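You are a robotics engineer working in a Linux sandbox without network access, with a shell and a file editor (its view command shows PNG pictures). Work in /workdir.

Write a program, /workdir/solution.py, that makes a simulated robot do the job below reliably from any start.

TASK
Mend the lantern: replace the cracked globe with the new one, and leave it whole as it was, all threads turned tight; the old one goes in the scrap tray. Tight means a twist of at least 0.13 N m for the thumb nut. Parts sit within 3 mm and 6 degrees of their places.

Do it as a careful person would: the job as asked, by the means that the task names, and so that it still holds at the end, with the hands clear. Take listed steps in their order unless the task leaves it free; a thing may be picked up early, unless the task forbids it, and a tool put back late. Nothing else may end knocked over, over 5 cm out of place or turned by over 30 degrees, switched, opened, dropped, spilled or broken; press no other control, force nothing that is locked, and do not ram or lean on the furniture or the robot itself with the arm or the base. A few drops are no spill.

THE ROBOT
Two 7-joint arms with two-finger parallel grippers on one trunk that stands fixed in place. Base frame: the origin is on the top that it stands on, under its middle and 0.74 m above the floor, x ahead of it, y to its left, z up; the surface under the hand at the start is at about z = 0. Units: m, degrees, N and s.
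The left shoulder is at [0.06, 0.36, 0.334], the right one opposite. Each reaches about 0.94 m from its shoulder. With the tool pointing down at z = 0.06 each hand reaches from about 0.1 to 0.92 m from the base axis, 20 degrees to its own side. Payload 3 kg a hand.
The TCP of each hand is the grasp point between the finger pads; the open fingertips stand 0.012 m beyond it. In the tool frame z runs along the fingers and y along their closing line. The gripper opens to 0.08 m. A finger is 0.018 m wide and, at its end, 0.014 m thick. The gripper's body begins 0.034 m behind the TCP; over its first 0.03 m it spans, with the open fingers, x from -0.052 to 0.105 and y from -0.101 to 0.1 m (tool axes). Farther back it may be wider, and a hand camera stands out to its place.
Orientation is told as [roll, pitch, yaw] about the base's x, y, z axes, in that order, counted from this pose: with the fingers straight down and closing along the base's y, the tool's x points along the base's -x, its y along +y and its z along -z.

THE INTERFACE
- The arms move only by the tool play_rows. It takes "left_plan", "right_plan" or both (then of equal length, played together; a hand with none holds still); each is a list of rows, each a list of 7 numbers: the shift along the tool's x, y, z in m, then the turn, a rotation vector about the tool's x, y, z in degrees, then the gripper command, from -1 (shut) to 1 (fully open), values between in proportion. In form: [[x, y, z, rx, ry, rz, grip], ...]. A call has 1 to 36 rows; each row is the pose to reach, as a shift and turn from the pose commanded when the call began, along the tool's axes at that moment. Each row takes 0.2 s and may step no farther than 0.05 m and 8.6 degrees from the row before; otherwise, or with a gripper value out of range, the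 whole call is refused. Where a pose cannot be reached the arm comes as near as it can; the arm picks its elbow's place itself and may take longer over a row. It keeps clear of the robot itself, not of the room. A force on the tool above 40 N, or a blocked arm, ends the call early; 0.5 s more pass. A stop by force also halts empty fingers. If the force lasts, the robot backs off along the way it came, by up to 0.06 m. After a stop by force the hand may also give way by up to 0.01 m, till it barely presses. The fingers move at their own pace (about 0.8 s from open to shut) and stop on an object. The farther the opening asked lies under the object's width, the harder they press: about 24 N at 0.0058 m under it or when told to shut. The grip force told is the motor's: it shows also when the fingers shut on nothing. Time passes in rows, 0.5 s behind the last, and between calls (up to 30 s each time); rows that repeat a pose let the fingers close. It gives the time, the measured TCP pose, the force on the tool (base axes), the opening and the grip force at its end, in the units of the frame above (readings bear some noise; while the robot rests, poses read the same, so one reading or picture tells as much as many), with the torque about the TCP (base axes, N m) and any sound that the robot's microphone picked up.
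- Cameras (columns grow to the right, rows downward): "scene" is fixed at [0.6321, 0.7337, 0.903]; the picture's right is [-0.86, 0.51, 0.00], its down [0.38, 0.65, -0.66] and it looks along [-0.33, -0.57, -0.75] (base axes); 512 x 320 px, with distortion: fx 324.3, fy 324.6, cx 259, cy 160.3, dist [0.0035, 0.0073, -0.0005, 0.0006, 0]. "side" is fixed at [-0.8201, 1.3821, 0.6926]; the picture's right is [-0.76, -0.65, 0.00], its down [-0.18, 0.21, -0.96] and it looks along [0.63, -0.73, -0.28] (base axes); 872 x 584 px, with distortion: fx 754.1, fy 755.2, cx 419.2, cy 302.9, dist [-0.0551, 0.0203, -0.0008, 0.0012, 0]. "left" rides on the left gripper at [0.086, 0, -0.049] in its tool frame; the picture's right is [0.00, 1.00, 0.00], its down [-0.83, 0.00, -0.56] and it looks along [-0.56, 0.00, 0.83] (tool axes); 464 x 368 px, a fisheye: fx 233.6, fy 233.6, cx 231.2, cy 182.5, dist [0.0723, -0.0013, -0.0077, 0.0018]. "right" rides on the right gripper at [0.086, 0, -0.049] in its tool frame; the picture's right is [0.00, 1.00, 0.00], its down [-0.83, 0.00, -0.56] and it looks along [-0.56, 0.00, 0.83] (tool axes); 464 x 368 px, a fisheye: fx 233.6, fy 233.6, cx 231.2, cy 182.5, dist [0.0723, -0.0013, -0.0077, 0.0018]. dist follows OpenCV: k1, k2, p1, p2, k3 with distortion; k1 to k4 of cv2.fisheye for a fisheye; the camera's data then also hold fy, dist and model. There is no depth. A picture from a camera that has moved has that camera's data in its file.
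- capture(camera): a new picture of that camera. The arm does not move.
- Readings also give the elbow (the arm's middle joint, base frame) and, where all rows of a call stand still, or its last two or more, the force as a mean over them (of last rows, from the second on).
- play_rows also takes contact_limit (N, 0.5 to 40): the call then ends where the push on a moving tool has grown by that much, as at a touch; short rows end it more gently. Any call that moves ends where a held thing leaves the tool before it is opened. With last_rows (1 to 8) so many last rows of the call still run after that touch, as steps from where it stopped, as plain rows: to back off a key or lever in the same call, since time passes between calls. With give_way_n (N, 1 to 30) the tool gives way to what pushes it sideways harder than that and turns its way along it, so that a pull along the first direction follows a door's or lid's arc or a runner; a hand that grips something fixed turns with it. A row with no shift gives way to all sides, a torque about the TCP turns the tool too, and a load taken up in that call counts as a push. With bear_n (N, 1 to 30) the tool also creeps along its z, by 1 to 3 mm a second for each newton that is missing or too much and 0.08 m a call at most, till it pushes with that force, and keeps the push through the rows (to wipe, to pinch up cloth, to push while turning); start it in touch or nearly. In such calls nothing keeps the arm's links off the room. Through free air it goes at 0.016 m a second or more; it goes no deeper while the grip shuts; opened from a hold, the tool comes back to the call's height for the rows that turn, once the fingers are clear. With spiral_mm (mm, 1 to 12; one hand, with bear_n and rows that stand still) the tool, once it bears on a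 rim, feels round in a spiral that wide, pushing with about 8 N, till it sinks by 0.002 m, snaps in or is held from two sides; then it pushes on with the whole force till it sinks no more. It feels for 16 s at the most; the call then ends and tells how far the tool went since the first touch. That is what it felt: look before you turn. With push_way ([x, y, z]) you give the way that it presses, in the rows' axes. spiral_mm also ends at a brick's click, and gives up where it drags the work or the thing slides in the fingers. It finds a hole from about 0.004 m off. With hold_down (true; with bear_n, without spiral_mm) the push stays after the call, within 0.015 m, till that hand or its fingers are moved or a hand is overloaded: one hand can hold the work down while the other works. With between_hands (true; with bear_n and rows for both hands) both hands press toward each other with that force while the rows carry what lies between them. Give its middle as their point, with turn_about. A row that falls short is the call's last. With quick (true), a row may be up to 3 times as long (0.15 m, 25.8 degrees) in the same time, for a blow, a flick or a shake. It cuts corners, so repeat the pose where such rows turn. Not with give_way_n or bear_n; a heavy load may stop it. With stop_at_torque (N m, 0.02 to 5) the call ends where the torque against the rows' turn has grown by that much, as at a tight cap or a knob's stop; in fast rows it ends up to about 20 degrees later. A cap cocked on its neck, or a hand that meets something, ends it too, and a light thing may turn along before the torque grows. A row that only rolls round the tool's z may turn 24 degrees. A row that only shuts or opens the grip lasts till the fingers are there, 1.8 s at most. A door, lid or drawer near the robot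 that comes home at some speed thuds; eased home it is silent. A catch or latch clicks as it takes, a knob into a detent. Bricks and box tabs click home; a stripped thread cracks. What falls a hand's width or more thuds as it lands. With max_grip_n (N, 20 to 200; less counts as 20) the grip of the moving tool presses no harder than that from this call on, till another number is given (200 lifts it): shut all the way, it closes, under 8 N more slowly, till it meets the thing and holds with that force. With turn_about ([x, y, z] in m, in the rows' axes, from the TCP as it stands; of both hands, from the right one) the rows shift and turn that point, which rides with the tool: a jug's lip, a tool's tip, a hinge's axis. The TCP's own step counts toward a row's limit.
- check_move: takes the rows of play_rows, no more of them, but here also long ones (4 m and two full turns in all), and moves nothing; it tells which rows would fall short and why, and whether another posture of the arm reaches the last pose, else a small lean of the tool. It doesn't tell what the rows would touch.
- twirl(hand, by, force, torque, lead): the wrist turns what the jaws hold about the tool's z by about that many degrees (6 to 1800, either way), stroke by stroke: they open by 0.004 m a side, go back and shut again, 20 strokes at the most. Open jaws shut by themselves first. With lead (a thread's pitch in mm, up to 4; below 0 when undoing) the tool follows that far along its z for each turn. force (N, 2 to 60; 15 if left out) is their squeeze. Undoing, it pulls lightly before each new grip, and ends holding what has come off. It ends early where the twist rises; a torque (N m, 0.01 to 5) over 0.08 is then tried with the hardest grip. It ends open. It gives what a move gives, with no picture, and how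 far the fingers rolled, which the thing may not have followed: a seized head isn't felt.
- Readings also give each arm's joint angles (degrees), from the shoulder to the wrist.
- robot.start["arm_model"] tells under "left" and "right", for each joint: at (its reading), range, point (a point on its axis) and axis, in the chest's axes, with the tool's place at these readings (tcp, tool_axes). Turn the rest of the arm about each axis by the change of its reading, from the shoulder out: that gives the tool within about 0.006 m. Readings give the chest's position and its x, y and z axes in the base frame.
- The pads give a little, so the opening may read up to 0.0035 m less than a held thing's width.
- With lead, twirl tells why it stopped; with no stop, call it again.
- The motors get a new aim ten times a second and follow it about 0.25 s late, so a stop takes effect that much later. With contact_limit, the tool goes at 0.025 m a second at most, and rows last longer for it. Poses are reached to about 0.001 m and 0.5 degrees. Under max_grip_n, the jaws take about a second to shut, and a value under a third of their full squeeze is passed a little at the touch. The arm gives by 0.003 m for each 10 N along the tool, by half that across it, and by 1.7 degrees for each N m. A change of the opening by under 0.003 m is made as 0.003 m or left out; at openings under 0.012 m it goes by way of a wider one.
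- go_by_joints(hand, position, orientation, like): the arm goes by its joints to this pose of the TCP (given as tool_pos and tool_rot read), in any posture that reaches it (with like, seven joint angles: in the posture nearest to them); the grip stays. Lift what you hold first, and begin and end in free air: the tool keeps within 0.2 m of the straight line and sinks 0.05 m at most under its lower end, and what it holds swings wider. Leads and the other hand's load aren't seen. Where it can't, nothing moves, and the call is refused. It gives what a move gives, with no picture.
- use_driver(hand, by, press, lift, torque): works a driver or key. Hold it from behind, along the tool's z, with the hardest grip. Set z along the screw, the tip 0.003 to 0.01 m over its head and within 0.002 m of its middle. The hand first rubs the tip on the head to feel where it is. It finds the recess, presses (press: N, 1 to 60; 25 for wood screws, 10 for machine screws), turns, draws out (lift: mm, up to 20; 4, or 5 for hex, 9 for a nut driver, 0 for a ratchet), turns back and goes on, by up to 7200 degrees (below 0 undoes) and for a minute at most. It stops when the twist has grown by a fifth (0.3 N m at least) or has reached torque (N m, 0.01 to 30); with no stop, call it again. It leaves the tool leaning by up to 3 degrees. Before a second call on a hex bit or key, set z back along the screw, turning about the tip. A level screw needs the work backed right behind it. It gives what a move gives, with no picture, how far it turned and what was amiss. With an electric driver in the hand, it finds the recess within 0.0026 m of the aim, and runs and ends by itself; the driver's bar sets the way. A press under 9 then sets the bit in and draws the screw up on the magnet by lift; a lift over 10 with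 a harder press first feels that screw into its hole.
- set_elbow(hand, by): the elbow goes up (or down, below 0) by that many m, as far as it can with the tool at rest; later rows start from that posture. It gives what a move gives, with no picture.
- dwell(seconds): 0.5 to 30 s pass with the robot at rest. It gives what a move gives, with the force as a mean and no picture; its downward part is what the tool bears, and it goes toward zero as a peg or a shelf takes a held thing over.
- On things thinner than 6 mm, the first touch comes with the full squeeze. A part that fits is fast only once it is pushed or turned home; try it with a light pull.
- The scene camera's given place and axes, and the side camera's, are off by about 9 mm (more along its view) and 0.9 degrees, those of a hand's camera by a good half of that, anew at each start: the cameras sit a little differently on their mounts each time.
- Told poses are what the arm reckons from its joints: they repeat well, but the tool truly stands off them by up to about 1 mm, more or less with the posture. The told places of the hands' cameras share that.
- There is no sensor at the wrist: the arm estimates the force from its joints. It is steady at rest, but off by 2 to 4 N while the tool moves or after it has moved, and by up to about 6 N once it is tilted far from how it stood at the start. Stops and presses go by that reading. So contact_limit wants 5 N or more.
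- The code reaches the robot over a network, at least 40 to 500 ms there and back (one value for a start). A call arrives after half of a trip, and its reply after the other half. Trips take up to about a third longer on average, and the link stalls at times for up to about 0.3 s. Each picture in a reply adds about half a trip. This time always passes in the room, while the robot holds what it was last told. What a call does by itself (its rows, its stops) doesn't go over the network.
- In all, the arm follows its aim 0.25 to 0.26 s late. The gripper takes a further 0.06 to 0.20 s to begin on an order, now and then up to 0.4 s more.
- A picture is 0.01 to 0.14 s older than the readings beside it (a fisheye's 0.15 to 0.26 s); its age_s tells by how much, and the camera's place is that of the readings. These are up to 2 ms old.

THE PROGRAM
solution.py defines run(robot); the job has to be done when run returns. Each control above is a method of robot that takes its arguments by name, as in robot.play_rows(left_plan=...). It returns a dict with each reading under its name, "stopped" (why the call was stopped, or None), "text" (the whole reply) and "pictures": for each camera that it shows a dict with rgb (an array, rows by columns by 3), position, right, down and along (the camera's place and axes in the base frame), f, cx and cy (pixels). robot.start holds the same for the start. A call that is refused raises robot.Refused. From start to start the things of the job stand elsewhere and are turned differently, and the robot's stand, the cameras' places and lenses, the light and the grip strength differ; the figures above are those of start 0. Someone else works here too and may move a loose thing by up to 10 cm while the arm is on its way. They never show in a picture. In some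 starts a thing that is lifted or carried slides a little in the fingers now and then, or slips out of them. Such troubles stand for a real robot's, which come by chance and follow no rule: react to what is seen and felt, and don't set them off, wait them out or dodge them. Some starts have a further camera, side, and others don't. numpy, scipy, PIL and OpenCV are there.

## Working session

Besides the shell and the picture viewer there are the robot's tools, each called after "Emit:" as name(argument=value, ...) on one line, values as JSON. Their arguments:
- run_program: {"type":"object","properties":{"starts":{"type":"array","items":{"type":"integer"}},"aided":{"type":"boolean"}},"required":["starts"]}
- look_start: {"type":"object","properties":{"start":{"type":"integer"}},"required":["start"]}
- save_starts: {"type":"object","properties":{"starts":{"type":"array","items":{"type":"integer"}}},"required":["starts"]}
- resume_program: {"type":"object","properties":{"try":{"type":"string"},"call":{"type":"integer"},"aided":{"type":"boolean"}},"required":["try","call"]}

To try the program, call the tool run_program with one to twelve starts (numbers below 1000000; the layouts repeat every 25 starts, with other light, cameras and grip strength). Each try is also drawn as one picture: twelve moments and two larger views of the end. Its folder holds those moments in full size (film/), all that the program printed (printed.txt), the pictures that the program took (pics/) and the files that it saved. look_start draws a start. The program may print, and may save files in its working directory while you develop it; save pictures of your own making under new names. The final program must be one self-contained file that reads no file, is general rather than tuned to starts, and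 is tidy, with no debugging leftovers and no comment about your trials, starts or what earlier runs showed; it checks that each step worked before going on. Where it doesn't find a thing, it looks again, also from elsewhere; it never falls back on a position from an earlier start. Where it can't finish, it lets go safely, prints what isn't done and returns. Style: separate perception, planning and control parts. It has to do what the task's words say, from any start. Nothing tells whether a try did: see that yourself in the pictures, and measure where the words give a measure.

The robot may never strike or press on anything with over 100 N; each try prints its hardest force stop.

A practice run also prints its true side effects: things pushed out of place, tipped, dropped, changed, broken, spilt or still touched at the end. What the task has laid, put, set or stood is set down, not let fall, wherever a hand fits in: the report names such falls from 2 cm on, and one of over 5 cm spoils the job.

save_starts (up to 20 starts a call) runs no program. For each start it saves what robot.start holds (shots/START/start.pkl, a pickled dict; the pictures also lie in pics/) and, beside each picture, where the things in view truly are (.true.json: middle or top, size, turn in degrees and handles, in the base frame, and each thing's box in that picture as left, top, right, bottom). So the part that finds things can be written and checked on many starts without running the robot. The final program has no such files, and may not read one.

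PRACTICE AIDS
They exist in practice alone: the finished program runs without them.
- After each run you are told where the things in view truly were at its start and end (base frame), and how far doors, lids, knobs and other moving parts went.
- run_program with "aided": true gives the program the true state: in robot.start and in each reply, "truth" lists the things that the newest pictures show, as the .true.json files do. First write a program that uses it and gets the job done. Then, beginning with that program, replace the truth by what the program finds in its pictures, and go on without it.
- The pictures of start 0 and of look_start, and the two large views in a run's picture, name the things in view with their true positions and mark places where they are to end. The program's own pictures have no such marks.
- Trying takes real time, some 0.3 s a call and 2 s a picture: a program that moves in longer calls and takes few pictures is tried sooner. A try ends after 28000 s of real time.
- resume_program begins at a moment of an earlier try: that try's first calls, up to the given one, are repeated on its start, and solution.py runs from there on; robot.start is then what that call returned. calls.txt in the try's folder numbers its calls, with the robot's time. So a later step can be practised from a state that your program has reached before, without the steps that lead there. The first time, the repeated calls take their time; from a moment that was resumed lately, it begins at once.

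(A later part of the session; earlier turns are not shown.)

```bash
cd /workdir && cat src/00_head.py src/10_things.py src/20_kinematics.py
```

```text
"""Mend the lantern: take it apart, change the globe, scrap the old one, put it together again.

The file has five parts: what is known of the things, the arms' kinematics, perception,
planning and control. The job itself is at the end. Units are m, degrees, N and s.
"""
import time
from copy import copy
from dataclasses import dataclass, replace

import cv2
import numpy as np
from scipy import ndimage
from scipy.spatial.transform import Rotation

HANDS = ('left', 'right')
UP = np.array([0., 0., 1.])


class Trouble(Exception):
    """A step did not work out."""


# ---------------------------------------------------------------- the things

@dataclass(frozen=True)
class Grasp:
    tilt: float        # of the fingers from straight down
    height: float      # of the TCP over the part's foot
    short: float = 0.  # how far the TCP stays short of the part's axis


@dataclass(frozen=True)
class Drum:
    """An upright cylinder in a thing's shape. One without height is a ring."""
    radius: float
    bottom: float
    top: float
    colour: str = ''   # none for a ring or hole that hides nothing


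@dataclass(frozen=True, eq=False)
class Part:
    name: str
    radius: float
    height: float
    shape: tuple
    seat: float = 0.        # height of its foot in the lantern
    width: float = 0.       # between the pads
    fit: Grasp = None       # the grasp that passes it over the rod
    loose: tuple = ()       # grasps that serve away from the rod


TRAY_FLOOR = 0.004
PITCH = 1.25    # of the thread, in mm
THREAD = 2160.  # the turn from the thread's start to the nut's seat
NUT = Part('thumb nut', 0.016, 0.020, (Drum(.0155, .006, .016, 'black'), Drum(.012, .02, .02)),
           0.176, 0.031, Grasp(0, 0.0155), (Grasp(0, 0.0155),))
HOOD = Part('hood', 0.046, 0.036,
            (Drum(.046, .002, .006, 'green'), Drum(.018, .02, .034, 'green'), Drum(.016, .036, .036), Drum(.0043, .036, .036)),
            0.140, 0.0355, Grasp(0, 0.032), (Grasp(0, 0.032),))
GUARD = Part('guard', 0.0375, 0.097,
             (Drum(.0128, .085, .097, 'pale'), Drum(.0043, .097, .097),
              *(Drum(radius, height, height) for radius in (.033, .036) for height in (.003, .045))),
             0.052, 0.0253, Grasp(75, 0.101, 0.002), (Grasp(0, 0.104),))
REFLECTOR = Part('reflector', 0.029, 0.021,
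                 (Drum(.0288, .0093, .0093, 'pale'), Drum(.0108, .012, .021, 'pale'), Drum(.0045, .021, .021)),
                 0.115, 0.0215, Grasp(75, 0.023, 0.002), (Grasp(0, 0.023),))
NEW_GLOBE = Part('new globe', 0.028, 0.070, (Drum(.0281, 0, .07, 'glass'), Drum(.0255, .07, .07)),
                 0.052, 0.0555, Grasp(75, 0.053, 0.003),
                 (Grasp(0, 0.057), Grasp(20, 0.057), Grasp(40, 0.057, 0.002), Grasp(-25, 0.057)))
OLD_GLOBE = replace(NEW_GLOBE, name='cracked globe', shape=(Drum(.0281, 0, .07, 'amber'), Drum(.0255, .07, .07)))
LANTERN = Part('lantern', 0.05, 0.06, (Drum(.0443, .002, .04, 'green'),))
ROD = Part('rod', 0.006, 0.19, (Drum(.008, .07, .11, 'pale'), Drum(.0035, .11, .19, 'pale')))
TRAY = Part('tray', 0.088, 0.035, (Drum(.08, .033, .033, 'red'),))


# ---------------------------------------------------------------- kinematics

# The left arm is the mirror image of the right one, so one chain serves for both.
MIRROR = {'left': np.array([1., -1., 1.]), 'right': np.array([1., 1., 1.])}
ARM_FOOT = np.array([0.06, -0.36, 0.])
LINKS = ((0, 0.334, 0), (0, 0, -1), (0, 0.316, 1), (0.0825, 0, 1),
         (-0.0825, 0.384, -1), (0, 0, 1), (0.088, 0, 1), (0, 0.207, 0))   # length, offset, twist
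JOINT_SIGN = np.array([1., 1., 1., -1., 1., -1., 1.])
JOINT_ZERO = np.array([0., 0., 0., 0., 0., 180., 45.])
JOINT_MIN = np.array([-164., -99., -164., 6., -164., -33., -209.])
JOINT_MAX = np.array([164., 99., 164., 174., 164., 179., 119.])
REST = np.array([-90., -10., 0., 110., 0., 85., 0.])
FINGERS_DOWN = np.diag([-1., 1., -1.])

# Balls that cover the arm: link, place in the link's frame, radius. Link 7 is the tool.
BALLS = np.array(
    [(0, 0, 0, -0.17, .065), (0, 0, 0, -0.11, .062), (0, 0, -0.03, -0.04, .06), (0, 0, -0.075, 0, .062),
     (1, 0, 0, 0.075, .062), (1, 0, 0, 0.02, .06), (1, 0, -0.06, 0.03, .06), (1, 0, -0.12, 0, .06),
     (1, 0, -0.17, 0, .06), (2, 0, 0, -0.11, .06), (2, 0, 0, -0.06, .06), (2, 0.04, 0.03, -0.02, .055),
     (2, 0.0825, 0.06, 0, .058), (2, 0.0825, 0.02, 0, .056), (3, 0, 0, 0.06, .058), (3, 0, 0, 0.02, .056),
     (3, -0.04, 0.03, 0.03, .055), (3, -0.0825, 0.06, 0, .058), (3, -0.0825, 0.11, 0, .058),
     (4, 0, 0, -0.23, .058), (4, 0, 0.03, -0.19, .05), (4, 0, 0.06, -0.15, .042), (4, 0, 0.08, -0.10, .038),
     (4, 0, 0.085, -0.055, .042), (4, 0, 0.082, 0, .054), (4, 0, 0.03, 0, .052), (5, 0, 0, 0.003, .054),
     (5, 0.045, 0, 0, .047), (5, 0.088, 0.042, 0, .05), (5, 0.088, -0.01, 0, .05),
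     (6, 0, 0, 0.075, .05), (6, 0.045, 0.045, 0.085, .03), (6, 0.06, 0.06, 0.085, .022)]
    + [(7, 0, y, z, .034) for y in (-0.071, -0.036, 0, 0.036, 0.071) for z in (-0.064, -0.09)]
    + [(7, 0.086, 0, -0.056, .024), (7, 0.05, 0, -0.08, .018), (7, -0.036, 0, -0.062, .024)]
    + [(7, 0, y, z, r) for s in (-1, 1) for y, z, r in ((s * 0.047, 0.002, .013), (s * 0.062, -0.02, .016))])
BALL_LINK = BALLS[:, 0].astype(int)
BALL_RADIUS = BALLS[:, 4]
# The trunk as rounded blocks: back, front, middle (of |y|), half width, rounding, top.
TRUNK = ((-0.005, -0.005, 0, 0, 0.053, 0.08), (-0.095, 0.06, 0, 0.026, 0.008, 0.102),
         (-0.07, 0.06, 0.36, 0.075, 0.02, 0.025), (-0.025, 0.06, 0.36, 0, 0.08, 0.04),
         (-0.02, 0.06, 0.36, 0, 0.068, 0.10), (0.05, 0.06, 0.36, 0, 0.06, 0.2))


def level(heading):
    """The level unit vector with this heading."""
    a = np.radians(heading)
    return np.stack([np.cos(a), np.sin(a), np.zeros_like(a)], -1)


def wrapped(angle):
    return (angle + 180) % 360 - 180


def tool_axes(heading, tilt):
    """The tool with its fingers tilted toward the heading and its camera on the upper, far side."""
    ahead, t = level(heading), np.radians(tilt)[..., None]
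    x, z = np.cos(t) * ahead + np.sin(t) * UP, np.sin(t) * ahead - np.cos(t) * UP
    return np.stack([x, np.cross(z, x), z], -1)


def link_frames(joints):
    """Origins (n, 8, 3) and axes (n, 8, 3, 3) of the right arm's links and tool."""
    angles = np.radians(np.atleast_2d(joints) * JOINT_SIGN + JOINT_ZERO)
    angles = np.column_stack([angles, np.full(len(angles), np.radians(135.))])
    cos, sin = np.cos(angles)[:, :, None], np.sin(angles)[:, :, None]
    origins, axes = np.empty((len(angles), 8, 3)), np.empty((len(angles), 8, 3, 3))
    origin, (x, y, z) = ARM_FOOT, np.eye(3)
    for i, (length, offset, twist) in enumerate(LINKS):
        if twist:
            y, z = twist * z, -twist * y
        origin = origin + length * x + offset * z
        x, y = cos[:, i] * x + sin[:, i] * y, cos[:, i] * y - sin[:, i] * x
        origins[:, i], axes[:, i, :, 0], axes[:, i, :, 1], axes[:, i, :, 2] = origin, x, y, z
    return origins, axes


def tool_pose(hand, joints):
    """The TCP and the tool's axes in one posture."""
    origins, axes = link_frames(joints)
    m = MIRROR[hand]
    return origins[0, 7] * m, axes[0, 7] * np.outer(m, m)


def arm_balls(hand, joints):
    """The middles of the balls that cover the arm (n, k, 3), and the TCP (n, 3)."""
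    origins, axes = link_frames(joints)
    balls = [origins[:, i, None] + (axes[:, i] @ BALLS[BALL_LINK == i, 1:4].T).transpose(0, 2, 1) for i in range(8)]
    return np.concatenate(balls, 1) * MIRROR[hand], origins[:, 7] * MIRROR[hand]


def solve_ik(hand, joints, position, axes, rounds):
    """Steps of least joint motion toward tool poses, as the arm itself takes them.

    Gives the postures, what they miss the poses by, and how freely the tool can move there.
    """
    m = MIRROR[hand]
    position, axes = position * m, axes * np.outer(m, m)
    for left in range(rounds, -1, -1):
        origins, frames = link_frames(joints)
        twist = np.cross(frames[:, 7], axes, axis=-2).sum(-1) / 2
        error = np.concatenate([position - origins[:, 7], 0.3 * twist], 1)
        spin = frames[:, :7, :, 2] * JOINT_SIGN[:, None]
        jacobian = np.concatenate([np.cross(spin, origins[:, 7:] - origins[:, :7]), 0.3 * spin], 2)
        gram = jacobian.transpose(0, 2, 1) @ jacobian
        if not left:
            miss = np.linalg.norm(position - origins[:, 7], axis=1) + 0.1 * np.linalg.norm(frames[:, 7] - axes, axis=(1, 2))
            return joints, miss, np.sqrt(np.abs(np.linalg.det(gram))) / 0.027
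        step = np.degrees(jacobian @ np.linalg.solve(gram + 2e-5 * np.eye(6), error[:, :, None]))[:, :, 0]
        step *= np.minimum(1, 30 / (1e-9 + np.abs(step).max(1)))[:, None]
        joints = np.clip(joints + step, JOINT_MIN, JOINT_MAX)


def joint_room(joints):
    """How far the joints are from their nearest limit."""
    return np.minimum(joints - JOINT_MIN, JOINT_MAX - joints).min(-1)


def trunk_distance(points):
    """Distance of points from the camera pole and the arms' feet."""
    x, y, z = np.moveaxis(points, -1, 0)
    distance = np.hypot(x + 0.02 + 0.17 * np.maximum(z - 0.1, 0), y) - 0.026
    for back, front, middle, half_width, rounding, top in TRUNK:
        across = np.hypot(x - np.clip(x, back, front), np.maximum(np.abs(np.abs(y) - middle) - half_width, 0)) - rounding
        distance = np.minimum(distance, np.hypot(np.maximum(across, 0), np.maximum(z - top, 0)))
    return distance
```

```bash
cd /workdir && cat src/30_camera.py src/31_view.py src/32_map.py
```

```text
# ---------------------------------------------------------------- perception: the hand cameras

CAMERA = np.array([0.086, 0., -0.049])    # in the tool's frame
CAMERA_TILT = 34.
CAMERA_AXES = Rotation.from_euler('zy', [90, -CAMERA_TILT], degrees=True).as_matrix()
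MOUNT_SPREAD = np.array([0.004, 0.004, 0.008, 0.008, 0.008, 0.008])   # in m and radians
# Corners of an open finger, and two points on the edge of the gripper's body, in the tool's frame.
HAND_CORNERS = np.array([(8.9, 55, 9.2), (8.5, 49.8, 9.8), (7.7, 40.2, 10.2), (9, 55, -4.1), (9.9, 48.9, -5.7),
                         (-8.9, 48.1, -6), (-9, 40, -5.2), (9.8, 66.6, -22.7), (-9.1, 55.4, -20.6), (9.2, 67.1, -31.4),
                         (14.4, 0, -35), (14.4, 80, -35), (-9, 40, 10), (-9, 52, -35)]) / 1000
# Edges between these corners, each with its brighter side on the same hand.
HAND_EDGES = ((1, 4), (4, 5), (2, 1), (5, 6), (3, 0), (7, 3), (9, 7), (5, 8), (11, 10))
FINGER_PIECES = ((0, 2, 12, 6, 5, 3), (3, 5, 8, 7), (7, 8, 13, 9))


def project(lens, points):
    """The pixels of points that are given in a fisheye's axes."""
    x, y, z = np.moveaxis(np.float32(points), -1, 0)
    off_axis = np.hypot(x, y) + 1e-9
    angle = np.minimum(np.arctan2(off_axis, z), 1.5)
    scale = angle * np.polyval(np.float32([*lens['dist'][::-1], 1]), angle * angle) / off_axis
    return np.float32(np.stack([lens['f'] * scale * x + lens['cx'], lens['fy'] * scale * y + lens['cy']], -1))


def sample(image, pixels):
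    """The image's values at these pixels; zero outside it."""
    rows = pixels.reshape(-1, pixels.shape[-2], 2)
    values = cv2.remap(np.float32(image), rows, None, cv2.INTER_LINEAR)
    return values.reshape(pixels.shape[:-1] + image.shape[2:])


def climb(score, start, spread, rounds=12, count=200):
    """The values near start with the best score, by drawing ever closer round the best of a batch."""
    random, best, cover = np.random.default_rng(0), np.array(start, float), np.diag(np.square(spread))
    for _ in range(rounds):
        batch = random.multivariate_normal(best, cover, count, method='cholesky')
        elite = batch[np.argsort(-score(batch))[:count // 8]]
        cover = 0.3 * cover + 0.7 * (elite - best).T @ (elite - best) / len(elite)
        best = elite.mean(0)
    return best


def find_mount(pictures):
    """How a camera truly sits on its hand (a shift and a turn in its axes), from where it shows the open fingers."""
    ends = np.array([HAND_CORNERS[list(edge[::side])] * [1, side, 1] for edge in HAND_EDGES for side in (1, -1)])
    shares = np.linspace(0.2, 0.8, 7)[:, None, None]
    points, onward = ((ends[:, 0] + s * (ends[:, 1] - ends[:, 0]) - CAMERA).reshape(-1, 3) @ CAMERA_AXES
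                      for s in (shares, shares + 0.02))
    brightness = np.log(np.float32(np.median([picture['rgb'][..., 2] for picture in pictures], 0)) + 25)

    def pixels(points, mounts):
        return project(pictures[0], (points - mounts[:, None, :3]) @ Rotation.from_rotvec(mounts[:, 3:]).as_matrix())

    def score(mounts):
        place = pixels(points, mounts)
        along = pixels(onward, mounts) - place
        across = along[..., ::-1] * [1, -1] / np.linalg.norm(along, axis=-1, keepdims=True)
        return (sample(slope, place) * across).sum((1, 2)) - 0.1 * blur * np.square(mounts / MOUNT_SPREAD).sum(1)

    mount = np.zeros(6)
    for blur, share in ((6, 1.2), (3, 0.4), (1.2, 0.15)):
        slope = np.dstack(np.gradient(cv2.GaussianBlur(brightness, (0, 0), blur))[::-1]) * blur * 2.5
        mount = climb(score, mount, MOUNT_SPREAD * [share, share, share, 0.5, 0.5, 0.5], 16, 400)
    return mount


SPACING = {'fine': 0.018, 'coarse': 0.035}    # radians between the points of an outline


def ramp(value, low, high):
    return np.clip((value - low) / (high - low), 0, 1)


def edge_map(rgb):
    """For each pixel the cosine and sine of twice an edge's direction, scaled from 0 (no edge) to 1 (on an edge)."""
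    down, right = np.gradient(cv2.GaussianBlur(np.sqrt(np.float32(rgb) + 8), (0, 0), 1.), axis=(0, 1))
    xx, yy, xy = (right * right).sum(2), (down * down).sum(2), (right * down).sum(2)
    scale = cv2.dilate(xx + yy, np.ones((3, 3))) + 4 * np.median(xx + yy) + 0.03
    return np.dstack([xx - yy, 2 * xy]) / scale[..., None]


class View:
    """A picture from a hand's camera, with the camera's true place."""

    def __init__(self, picture, mount, opening):
        told = np.column_stack([picture[name] for name in ('right', 'down', 'along')])
        self.picture = picture
        self.eye, self.axes = picture['position'] + told @ mount[:3], told @ Rotation.from_rotvec(mount[3:]).as_matrix()
        self.tool_axes = told @ CAMERA_AXES.T
        self.tcp = picture['position'] - self.tool_axes @ CAMERA
        logs = np.log(cv2.GaussianBlur(np.float32(picture['rgb']), (0, 0), 1.2) + 6)
        self.hue, self.light = logs[..., ::2] - logs[..., 1:2], logs.mean(2)
        edges = edge_map(picture['rgb'])
        self.edges = {'fine': edges, 'coarse': 1.4 * cv2.GaussianBlur(edges, (0, 0), 1.8)}
        self.colours = {}
        rows, columns = np.indices(self.light.shape)
        self.clear = np.uint8(np.hypot(rows - picture['cy'], columns - picture['cx']) < 1.15 * picture['f'])
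        for side in (-1, 1):
            corners = (HAND_CORNERS - [0, 0.04 - opening / 2, 0]) * [1, side, 1]
            for piece in FINGER_PIECES:
                self.hide(self.tcp + corners[list(piece)] @ self.tool_axes.T)
        for y in np.arange(-0.1, 0.1, 0.02):
            body = [(0.0144, y + step, z) for step in (0, 0.02) for z in (-0.035, -0.06)]
            self.hide(self.tcp + body @ self.tool_axes.T)

    def pixels(self, points):
        return project(self.picture, (points - self.eye) @ self.axes)

    def hide(self, points):
        """Leave out what lies behind the solid with these corners."""
        hull = cv2.convexHull(np.int32(np.round(self.pixels(points))))
        cv2.fillConvexPoly(self.clear, hull, 0)
        cv2.polylines(self.clear, [hull], True, 0, 5)

    def sort_colours(self, table_hue):
        """Rate each pixel for each colour. Hues count from the table's, which takes out the camera's cast."""
        red, blue = np.moveaxis(self.hue - np.float32(table_hue), -1, 0)
        table = 1 - ramp(np.hypot((red + 0.7 * blue) / 0.11, (blue - red + 0.05) / 0.2), 0.8, 1.2)
        light = self.light - np.average(self.light, weights=table + 0.01)
        green, scarlet = ramp(-red, 0.35, 0.55), ramp(red + blue, 0.3, 0.6)
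        pale = ramp(blue - red, 0.1, 0.25) * ramp(light, -0.7, -0.3) * (1 - green)
        self.colours = dict(table=table, green=green, red=scarlet, amber=ramp(-blue, 0.15, 0.35) * (1 - green),
                            pale=pale, glass=pale, white=pale * ramp(light, 0.15, 0.35),
                            black=ramp(-light, 0.4, 0.8) * (1 - green) * (1 - scarlet))

    def rate(self, outline, points, grain):
        """How well the picture bears out each point of the outline, for each of n placings; and which are in sight."""
        pixels = self.pixels(points)
        rating = np.zeros(pixels.shape[:2], np.float32)
        for colour in set(outline.colours):
            some = outline.colours == colour
            if colour:
                rating[:, some] = sample(self.colours[colour], pixels[:, some])
            else:
                middle = points[:, some].mean(0)
                x, y = (self.pixels(middle + 0.001 * outline.tangents[some]) - self.pixels(middle)).T
                direction = np.column_stack([y * y - x * x, -2 * x * y]) / (x * x + y * y + 1e-9)[:, None]
                rating[:, some] = (sample(self.edges[grain], pixels[:, some]) * direction).sum(-1)
        return rating, sample(self.clear, pixels)


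class Outline:
    """What a camera sees of a stack of things: points on their edges, and points on their faces with their colours."""

    def __init__(self, stack, eye, spacing):
        """stack gives each thing's foot; spacing is the angle between points as seen from the eye."""
        drums = [(thing, drum, foot) for thing, foot in stack.items() for drum in thing.shape]
        pieces = []
        for thing, drum, foot in drums:
            step = spacing * np.linalg.norm(foot + drum.top * UP - eye)
            headings = np.linspace(0, 360, int(6.3 * drum.radius / step) + 6, endpoint=False) + 7777 * drum.radius
            toward = (eye - foot)[:2]
            facing = np.degrees(np.arctan2(toward[1], toward[0]))
            half = np.degrees(np.arccos(drum.radius / max(drum.radius, np.hypot(*toward))))
            heights = np.arange(drum.bottom + step / 2, drum.top, 1.5 * step)[:, None, None] * UP
            sides, front = (foot + (heights + drum.radius * level(facing + half * np.array([-share, share]))).reshape(-1, 3)
                            for share in (1, 0.5))
            if thing is not TRAY:
                pieces += [(thing, foot + drum.radius * level(headings) + height * UP, level(headings + 90), '')
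                           for height in {drum.bottom, drum.top}] + [(thing, sides, UP, '')]
            if drum.colour:
                pieces.append((thing, front, UP, drum.colour))
            if drum.colour not in ('', 'glass'):
                pieces.append((thing, foot + 0.8 * drum.radius * level(headings[::2]) + drum.top * UP, UP, drum.colour))
        owners, points, tangents, colours = (np.concatenate(column) for column in zip(*(
            (np.full(len(points), thing), points, np.broadcast_to(tangent, points.shape), np.full(len(points), colour, object))
            for thing, points, tangent, colour in pieces)))
        seen, rays = np.ones(len(points), bool), eye - points
        for thing, drum, foot in drums:
            if drum.colour:
                first, last = (np.clip((foot[2] + height - points[:, 2]) / rays[:, 2], 0, 1) for height in (drum.bottom, drum.top))
                offset = (points - foot)[:, :2]
                nearest = np.clip(-(offset * rays[:, :2]).sum(1) / np.square(rays[:, :2]).sum(1), first, last)
                behind = ((np.linalg.norm(offset + nearest[:, None] * rays[:, :2], axis=1) < drum.radius - 0.0006)
                          & (points[:, 2] < foot[2] + drum.top - 1e-4))
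                seen &= ~behind | ((drum.colour == 'glass') & (colours == ''))
        self.points, self.tangents, self.owners, self.colours = points[seen], tangents[seen], owners[seen], colours[seen]


def match(views, stack, moves, grain, only=None):
    """How well the views show the stack, or only that thing of it, after each of some similar moves.

    A move is a shift, which may be followed by a lean about the TCP (a rotation vector).
    """
    middle, sums = moves[:, :3].mean(0), np.zeros((2, 3, len(moves)))
    for view in views:
        outline = Outline({thing: foot + middle for thing, foot in stack.items()}, view.eye, SPACING[grain])
        points = outline.points + (moves[:, None, :3] - middle)
        if moves.shape[1] > 3:
            points = view.tcp + (points - view.tcp) @ Rotation.from_rotvec(-moves[:, 3:]).as_matrix()
        rating, seen = view.rate(outline, points, grain)
        counts = (outline.owners == only) | (only is None)
        for total, some in zip(sums, (counts & (outline.colours == ''), counts & (outline.colours != ''))):
            total += (rating * seen)[:, some].sum(1), seen[:, some].sum(1), np.full(len(moves), some.sum())
    edges, colours = sums[:, 0] / np.maximum(sums[:, 1], 0.4 * sums[:, 2] + 1e-6)
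    return edges * (0.6 + 0.6 * colours) + 0.1 * colours if sums[0, 2, 0] else colours


def grid(reach, step):
    """Level shifts that fill a square."""
    ticks = np.arange(-reach, reach + step / 2, step)
    return np.stack(np.meshgrid(ticks, ticks, [0.]), -1).reshape(-1, 3)


def best_shifts(views, stack, shifts, tile, count):
    """The shifts at which the stack is most likely, each the best of a square of that width."""
    tiles = np.unique(np.round(shifts / tile), axis=0, return_inverse=True)[1]
    found = []
    for some in (shifts[tiles == index] for index in np.unique(tiles)):
        scores = match(views, stack, some, 'coarse')
        found.append((scores.max(), some[scores.argmax()]))
    return [shift for _, shift in sorted(found, key=lambda entry: -entry[0])[:count]]


# ---------------------------------------------------------------- perception: the table

MAP_CORNER = np.array([-0.3, -0.9])
MAP_CELL = 0.01
MAP_SHAPE = (121, 181)
TALL, LOW, BEYOND = 0.28, 0.12, 0.06    # the most that stands up: a paper sign, other clutter, things off the table


def map_points():
    """The places of the table map's cells."""
    return np.dstack([np.moveaxis(np.indices(MAP_SHAPE), 0, -1) * MAP_CELL + MAP_CORNER, np.zeros(MAP_SHAPE)])


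def map_lookup(values, points):
    index = np.moveaxis((points[..., :2] - MAP_CORNER) / MAP_CELL, -1, 0)
    return ndimage.map_coordinates(values, index, order=1, mode='nearest')


def map_distance(cells):
    """How far each cell is from the nearest of these."""
    return ndimage.distance_transform_edt(~cells) * MAP_CELL if cells.any() else np.ones(MAP_SHAPE)


def usual_hue(views):
    """The commonest hue of the table top between the arms."""
    ground = grid(0.2, 0.01) + [0.3, 0, 0]
    hues = np.concatenate([sample(view.hue, view.pixels(ground))[sample(view.clear, view.pixels(ground)) > 0.99] for view in views])
    hue = np.median(hues, 0)
    for _ in range(5):
        hue = hues[np.linalg.norm(hues - hue, axis=1) < 0.1].mean(0)
    return hue


def colour_votes(views, colour, points):
    """How many of the views show this colour at each point, and how many show the point at all."""
    votes = [sample(np.dstack([view.colours[colour] * view.clear, view.clear]), view.pixels(points)) for view in views]
    return np.moveaxis(np.sum(votes, 0), -1, 0)


def table_top(views):
    """The cells within the table's edges."""
    labels = ndimage.label(ndimage.binary_opening(colour_votes(views, 'table', map_points())[0] > 0.8, iterations=2))[0]
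    bare = labels == 1 + np.bincount(labels.ravel(), minlength=2)[1:].argmax()
    rows, columns = np.nonzero(bare)
    return cv2.fillConvexPoly(np.zeros(MAP_SHAPE, np.uint8), cv2.convexHull(np.column_stack([columns, rows])), 1) > 0


def clutter_heights(views, top, feet):
    """How high things may stand in each cell, apart from the robot and those with known feet.

    Space is empty where a camera sees the bare table through it.
    """
    ground = map_points()
    known = trunk_distance(ground) < 0.06
    for thing, foot in feet.items():
        known |= np.linalg.norm((ground - foot)[..., :2], axis=-1) < thing.radius + 0.04
    (bare, seen), white = colour_votes(views, 'table', ground), colour_votes(views, 'white', ground)[0]
    full = ndimage.binary_opening((bare < 0.7) & ~known, np.ones((3, 3)))
    paper = full & top & (trunk_distance(ground) > 0.15) & (ndimage.uniform_filter(white / (seen + 0.01), 5) > 0.4)
    near_paper = map_distance(ndimage.binary_opening(paper, iterations=2)) < 0.12
    heights = np.zeros(MAP_SHAPE)
    for height in np.arange(0, TALL, 0.02):
        full &= colour_votes(views, 'table', ground + height * UP)[0] < 0.7
        heights[full] = height + 0.02
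        full |= ndimage.binary_dilation(full & near_paper & top, np.ones((3, 3)))
    return np.minimum(heights, np.where(near_paper, TALL, np.where(top, LOW, BEYOND)))
```

```bash
cd /workdir && cat src/40_planning.py
```

```text
# ---------------------------------------------------------------- planning

SPACE_CORNER = np.array([-0.5, -1.1, -0.02])
SPACE_CELL = 0.02
SPACE_SHAPE = (76, 111, 60)
LOOK_RISE = 0.06        # a look pose lies so far above the grasp
LOOK_BACK = 0.04        # and, for tilted fingers, so far behind it
ENTRY_HEIGHT = 0.24     # no joint move ends lower than this
OVER_ROD = 0.212        # height of a part's foot while it is carried over the lantern
OVER_TABLE = 0.055      # and while it is carried over the table or the tray
ROOM = 0.012            # least clearance of a planned move
JOINT_ROOM = 7.
LEAST_FREEDOM = 0.004
LEAST_SWING = 50.       # of the hand over the nut
ANY_TURN = np.arange(-180., 181., 15)


def other(hand):
    return HANDS[hand == 'left']


def ball_gaps(a, a_radii, b, b_radii):
    """The least gap between two sets of balls, for each of n postures."""
    a, b = a.astype(np.float32), b.astype(np.float32)
    squares = (a * a).sum(-1)[:, :, None] + (b * b).sum(-1)[:, None] - 2 * a @ b.transpose(0, 2, 1)
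    return (np.sqrt(np.abs(squares)) - np.float32(a_radii[:, None] + b_radii)).min((1, 2))


class World:
    """What stands on the table: the clutter as a height map, the things as upright cylinders."""

    def __init__(self, heights):
        self.feet = {}
        self.heights = heights
        cells = np.moveaxis(np.indices(SPACE_SHAPE), 0, -1) * SPACE_CELL + SPACE_CORNER
        self.field = trunk_distance(cells)
        for top in np.unique(heights[heights > 0]):
            across = map_lookup(ndimage.distance_transform_edt(heights < top) * MAP_CELL, cells[:, :, 0])
            self.field = np.minimum(self.field, np.hypot(across[..., None], np.maximum(cells[..., 2] - top, 0)) - 0.01)

    def changed(self, feet):
        """The same world with these things elsewhere, or gone (None)."""
        world = copy(self)
        world.feet = {thing: foot for thing, foot in (self.feet | feet).items() if foot is not None}
        return world

    def distance(self, points):
        """Distance of points from the clutter and the trunk."""
        index = np.moveaxis((points - SPACE_CORNER) / SPACE_CELL, -1, 0)
        return ndimage.map_coordinates(self.field, index, order=1, mode='nearest')

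    def way_out(self, part):
        """The small first step that frees a part which stands close to something fixed."""
        foot = self.feet[part]
        if LANTERN in self.things_at(foot):
            return np.zeros(3)
        steps = np.concatenate([length * level(np.arange(0., 360., 30)) for length in np.arange(0, 0.031, 0.005)])
        room = self.distance(foot + steps + 0.07 * UP) - part.radius
        step = steps[np.argmax(np.minimum(room, ROOM + 0.003) - 0.1 * np.linalg.norm(steps, axis=1))]
        return step + 0.005 * UP * step.any()

    def things_at(self, point):
        """The things that stand on this spot, one on top of the other."""
        return [thing for thing, foot in self.feet.items() if np.hypot(*(foot - point)[:2]) < 0.02]

    def riders(self, part):
        """The things that go along when the part is lifted, itself included."""
        stack = self.things_at(self.feet[part])
        return [part] + [REFLECTOR] * (part in (OLD_GLOBE, NEW_GLOBE) and REFLECTOR in stack)

    def clearance(self, hand, joints, idle=REST, skip=(), load=None):
        """The least room round the arm in each posture.

        idle is the other arm's posture, skip lists things to leave out, load is (part, grasp) of what is held.
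        """
        balls, tcp = arm_balls(hand, joints)
        moving, radii = balls[:, 4:], BALL_RADIUS[4:]
        links, wrist, shoulder = (BALL_LINK > 0) & (BALL_LINK < 7), slice(23, None), slice(0, 9)
        rooms = [(self.distance(moving) - radii).min(1),
                 (balls[:, links, 2] - BALL_RADIUS[links]).min(1),
                 ball_gaps(balls[:, wrist], BALL_RADIUS[wrist], balls[:, shoulder], BALL_RADIUS[shoulder]) - 0.005,
                 ball_gaps(moving, radii, arm_balls(other(hand), idle)[0], BALL_RADIUS) - 0.005]
        if load:
            part, grasp = load
            rooms += [self.distance(tcp + (rise - grasp.height) * UP) - part.radius for rise in (0.01, part.height)]
        for thing, foot in self.feet.items():
            if thing not in skip:
                top = foot[2] + thing.height
                across = np.maximum(np.linalg.norm(moving[..., :2] - foot[:2], axis=-1) - thing.radius, 0)
                rooms.append((np.hypot(across, np.maximum(moving[..., 2] - top, 0)) - radii).min(1))
                if load:
                    across = np.linalg.norm(tcp[:, :2] - foot[:2], axis=-1) - thing.radius - part.radius
                    rooms.append(np.where(tcp[:, 2] - grasp.height - top > ROOM, 1, across))
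        return np.min(rooms, 0)

    def free_spots(self, part, lanes=()):
        """Places on the table where the part can stand, clear of all else and of the lanes (rows of x, y, z, radius)."""
        spots = map_points()[::3, ::3].reshape(-1, 3)
        free = (self.distance(spots + 0.02 * UP) > part.radius + 0.03) & (spots[:, 0] > 0.05)
        for thing, foot in self.feet.items():
            if thing is not part:
                free &= np.linalg.norm(spots[:, :2] - foot[:2], axis=1) > thing.radius + part.radius + 0.04
        spots = spots[free]
        for x, y, z, radius in lanes:
            if z - radius < part.height + 2 * ROOM:
                spots = spots[np.hypot(spots[:, 0] - x, spots[:, 1] - y) > radius + part.radius + 2 * ROOM]
        return spots


def grasp_point(foot, heading, grasp):
    """Where the TCP is while it holds a part that stands here."""
    return foot + grasp.height * UP - grasp.short * level(heading)


def look_point(foot, heading, grasp):
    """Where the TCP is for a look at a part that it is to take, or has let go."""
    return grasp_point(foot, heading, grasp) + LOOK_RISE * UP - LOOK_BACK * grasp.tilt / 75 * level(heading)


def entry_point(point):
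    """The point in free air above this one."""
    return point + np.maximum(ENTRY_HEIGHT - point[..., 2:], 0) * UP


class Ways:
    """Many ways for one arm to do a move, followed side by side. Those that fail drop out.

    slack scales the margins that a way has to keep.
    """

    def __init__(self, world, hand, tilt, slack=1., **columns):
        self.world, self.hand, self.tilt, self.slack = world, hand, tilt, slack
        count = len(columns['joints'])
        self.columns = dict(room=np.ones(count), joint_room=np.full(count, 90.), freedom=np.ones(count)) | columns

    def __len__(self):
        return len(self.columns['joints'])

    def __getitem__(self, name):
        return self.columns[name]

    def take(self, index=slice(None), **columns):
        """Some of the ways, with new columns."""
        kept = {name: column[index] for name, column in self.columns.items()}
        return Ways(self.world, self.hand, self.tilt, self.slack, **kept | columns)

    def arrive(self, point, heading, rounds, **check):
        """The ways that get to these poses from where they are."""
        joints, miss, freedom = solve_ik(self.hand, self['joints'], point, tool_axes(heading, self.tilt), rounds)
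        ways = self.take(joints=joints, point=point, heading=heading, freedom=np.minimum(self['freedom'], freedom),
                         joint_room=np.minimum(self['joint_room'], joint_room(joints)))
        ways = ways.take((miss < 0.002) & (ways['joint_room'] > JOINT_ROOM * self.slack)
                         & (ways['freedom'] > LEAST_FREEDOM * self.slack))
        if len(ways):
            ways = ways.take(room=np.minimum(ways['room'], self.world.clearance(self.hand, ways['joints'], **check)))
        return ways.take(ways['room'] > ROOM * self.slack)

    def follow(self, point, turn=0., **check):
        """The ways that get along a straight line to these points while they turn about the upright."""
        ways = self.take(shift=point - self['point'], spin=turn + np.zeros(len(self)))
        steps = int(max(np.linalg.norm(ways['shift'], axis=1).max(initial=0) / 0.035,
                        np.abs(ways['spin']).max(initial=0) / 12)) + 1
        for _ in range(steps):
            if len(ways):
                ways = ways.arrive(ways['point'] + ways['shift'] / steps, ways['heading'] + ways['spin'] / steps, 2, **check)
        return ways

    def with_swing(self, **check):
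        """The ways in which the hand has room to roll to and fro, with how far it can go each way."""
        reach = []
        for sense in (-1, 1):
            free, angle = np.ones(len(self), bool), np.zeros(len(self))
            for step in range(10, 101, 10):
                joints = self['joints'] + sense * step * np.eye(7)[6]
                if free.any():
                    free &= (joint_room(joints) > JOINT_ROOM) & (self.world.clearance(self.hand, joints, **check) > ROOM / 2)
                angle[free] = step
            reach.append(sense * angle)
        ways = self.take(swing=np.column_stack(reach), hindrance=(200 - reach[1] + reach[0]) / 50)
        return ways.take(reach[1] - reach[0] >= LEAST_SWING * self.slack)

    def merit(self):
        return (np.minimum(self['room'], 0.035) / 0.01 + np.minimum(self['joint_room'], 25) / 12
                + np.minimum(self['freedom'], 0.02) / 0.01 - self.columns.get('hindrance', 0))

    def best(self, count, cost=0.):
        return self.take(np.argsort(cost - self.merit())[:count])


@dataclass
class Transfer:
    """How a part gets from where it is to its goal."""
    hand: str
    grasp: Grasp
    entry: np.ndarray     # the posture in which it begins
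    heading: float        # of the fingers at the grasp
    lift: float           # height of the part's foot on the way
    goal: np.ndarray
    turn: float           # of the part on the way
    lanes: np.ndarray     # the room that the arm takes at both ends
    merit: float


class Planner:
    """Finds ways to move parts. slack scales the margins that they have to keep."""

    def __init__(self, world, random, slack=1.):
        self.world, self.random, self.slack = world, random, slack

    def postures(self, hand, points, headings, tilt, tries, **check):
        """Postures that put the tool at one of the points, with the heading that belongs to it."""
        points, headings = np.repeat(points, tries, 0), np.repeat(headings, tries).astype(float)
        seeds = self.random.uniform([-120, -60, -120, 60, -140, 20, -170], [120, 80, 120, 165, 140, 150, 80],
                                    (len(headings), 7))
        ways = Ways(self.world, hand, tilt, self.slack, joints=seeds).arrive(points, headings, 25, **check)
        return ways.take(np.unique(np.round(ways['joints'] / 12), axis=0, return_index=True)[1])

    def pick_ways(self, hand, part, grasp):
        """Ways to come down on the part and take hold of it."""
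        foot = self.world.feet[part]
        there = self.world.things_at(foot)
        headings = np.arange(0., 360., 7.5 if grasp.tilt > 45 else 15)
        ways = self.postures(hand, grasp_point(foot, headings, grasp), headings, grasp.tilt, 40, skip=there)
        if part is NUT and LANTERN in there:
            ways = ways.with_swing(skip=there)
        ways = ways.take(held=ways['joints'], first=ways['heading'])
        ways = ways.follow(look_point(foot, ways['heading'], grasp), skip=there)
        ways = ways.follow(entry_point(ways['point']), skip=there)
        return ways.take(entry=ways['joints'], joints=ways['held'], point=grasp_point(foot, ways['heading'], grasp))

    def carry_ways(self, ways, part, grasp, goals, turns, count):
        """Ways on from a hold of the part: up, across to one of the goals, down and away."""
        foot = self.world.feet[part]
        there, beneath = self.world.things_at(foot), self.world.things_at(goals[0])
        carried = self.world.riders(part)
        lifts = np.array([OVER_ROD] if LANTERN in there + beneath else [OVER_TABLE, OVER_ROD])
        which, goal, turn, lift = np.indices((len(ways), len(goals), len(turns), len(lifts))).reshape(4, -1)
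        effort = np.linalg.norm(goals[goal, :2] - foot[:2], axis=1) / 0.12 + np.abs(turns[turn]) / 120 + lift / 2
        chosen = np.argsort(effort + 1.5 * np.log(self.random.exponential(size=len(effort))))[:count]
        ways = ways.take(which[chosen], goal=goals[goal[chosen]], turn=turns[turn[chosen]],
                         lift=lifts[lift[chosen]], effort=effort[chosen])
        load, at_goal = (part, grasp), beneath + carried
        way_out = self.world.way_out(part)
        ways = ways.follow(ways['point'] + way_out, skip=there)
        ways = ways.follow(ways['point'] + (ways['lift'][:, None] - foot[2] - way_out[2]) * UP, skip=there, load=load)
        over_goal = ways['goal'] + (ways['lift'] - ways['goal'][:, 2])[:, None] * UP
        ways = ways.follow(grasp_point(over_goal, ways['heading'] + ways['turn'], grasp), ways['turn'],
                           skip=carried, load=load)
        ways = ways.follow(grasp_point(ways['goal'], ways['heading'], grasp), skip=at_goal, load=load)
        if part is NUT and LANTERN in beneath:
            ways = ways.with_swing(skip=at_goal)
        ways = ways.take(placed=ways['joints'])
        ways = ways.follow(look_point(ways['goal'], ways['heading'], grasp), skip=at_goal)
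        return ways.follow(entry_point(ways['point']), skip=at_goal)

    def all_ways(self, part, grasps, goals, turns=ANY_TURN):
        """For each grasp and hand that can take the part to one of the goals, the ways to do so."""
        for grasp in grasps if len(goals) else ():
            for hand in HANDS:
                ways = self.pick_ways(hand, part, grasp)
                if len(ways):
                    ways = self.carry_ways(ways.best(80), part, grasp, np.array(goals), np.array(turns, float), 1500)
                if len(ways):
                    yield grasp, ways

    def transfer(self, part, grasps, goals, postures, turns=ANY_TURN):
        """The best way to take the part to one of the goals, or None. postures tells how the arms stand now."""
        plans = []
        for grasp, ways in self.all_ways(part, grasps, goals, turns):
            cost = ways['effort'] + np.abs(ways['entry'] - postures[ways.hand]).max(1) / 150
            way = {name: column[0] for name, column in ways.best(1, cost).columns.items()}
            balls = arm_balls(ways.hand, np.array([way['held'], way['placed']]))[0]
            lanes = np.concatenate([balls, np.tile(BALL_RADIUS[:, None], (2, 1, 1))], 2).reshape(-1, 4)
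            plans.append(Transfer(ways.hand, grasp, way['entry'], way['first'], way['lift'], way['goal'], way['turn'],
                                  lanes, (ways.merit() - cost).max() - abs(grasp.tilt) / 40))
        return max(plans, key=lambda plan: plan.merit, default=None)

    def spots_in_reach(self, part, grasps, goal, spots):
        """Those of the spots from which the part could be taken to the goal."""
        planner = Planner(self.world.changed({part: goal}), self.random, self.slack)
        found = [ways['goal'][ways.merit() > ways.merit().max() - 2] for _, ways in planner.all_ways(part, grasps, spots)]
        return np.unique(np.concatenate(found), axis=0) if found else spots[:0]

    def share_out_table(self, postures):
        """A spot for each part, such that none is in the way when another goes on or off the lantern.

        The new globe keeps its place if it can.
        """
        lantern, place = self.world.feet[LANTERN], self.world.feet[NEW_GLOBE]
        for keep_place, slack in ((True, 1), (False, 1), (True, 0.5), (False, 0.5), (True, 0.5), (False, 0.5)):
            world = self.world.changed({part: None for part in self.world.feet if part.fit})
            planner, lanes, spots = Planner(world, self.random, slack), [(*place, NEW_GLOBE.radius + 0.03)], {}
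            for part in (NEW_GLOBE, OLD_GLOBE, GUARD, HOOD, NUT):
                choices = [world.free_spots(part, lanes)]
                if part is NEW_GLOBE:
                    choices = [place[None] if keep_place else planner.spots_in_reach(part, part.loose, place, choices[0])]
                if part is OLD_GLOBE:
                    tray = world.feet[TRAY] + TRAY_FLOOR * UP
                    choices.insert(0, planner.spots_in_reach(part, part.loose, tray, choices[0]))
                world.feet[part] = lantern + part.seat * UP
                plan = next(filter(None, (planner.transfer(part, [part.fit], goals, postures) for goals in choices)), None)
                if plan is None:
                    break
                spots[part] = world.feet[part] = plan.goal
                lanes += list(plan.lanes)
            else:
                return spots
        return {}

    def route(self, hand, start, goal, **check):
        """Postures that lead from start to goal, straight in the joints from each to the next; or None."""
        ends = np.array([start, goal])
        margin = min(0.03, 0.8 * self.world.clearance(hand, ends, **check).min())
        floor = min(NUT.seat + NUT.height, arm_balls(hand, ends)[0][:, 9:, 2].min() - 0.02)

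        def clear(a, b):
            a, b = np.broadcast_arrays(a, b)
            good = np.ones(len(a), bool)
            for share in self.random.permutation(np.linspace(0, 1, int(np.abs(a - b).max(initial=0) / 3) + 2)):
                if good.any():
                    joints = (a + share * (b - a))[good]
                    good[good] = ((self.world.clearance(hand, joints, **check) > margin)
                                  & (arm_balls(hand, joints)[0][:, 9:, 2].min(1) > floor))
            return good

        if clear(ends[:1], goal)[0]:
            return [goal]
        for spread in (15, 30, 45, 60, 60, 90, 90):
            vias = start + self.random.uniform(0, 1, (200, 1)) * (goal - start) + self.random.normal(0, spread, (200, 7))
            vias = np.clip(vias, JOINT_MIN + 15, JOINT_MAX - 15)
            tcp = arm_balls(hand, vias)[1]
            vias = vias[(tcp[:, 2] < 0.8) & (tcp[:, 0] > -0.1)]
            first, second = vias[clear(start, vias)], vias[clear(vias, goal)]
            pairs = np.array([(a, b) for a in first for b in second]).reshape(-1, 2, 7)
            length = np.linalg.norm(np.diff(pairs, axis=1, prepend=ends[None, :1].repeat(len(pairs), 0),
                                            append=ends[None, 1:].repeat(len(pairs), 0)), axis=2).sum(1)
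            pairs = pairs[np.argsort(length)[:150]]
            for a, b in pairs[clear(pairs[:, 0], pairs[:, 1])][:1]:
                return [a, b, goal]
        return None
```

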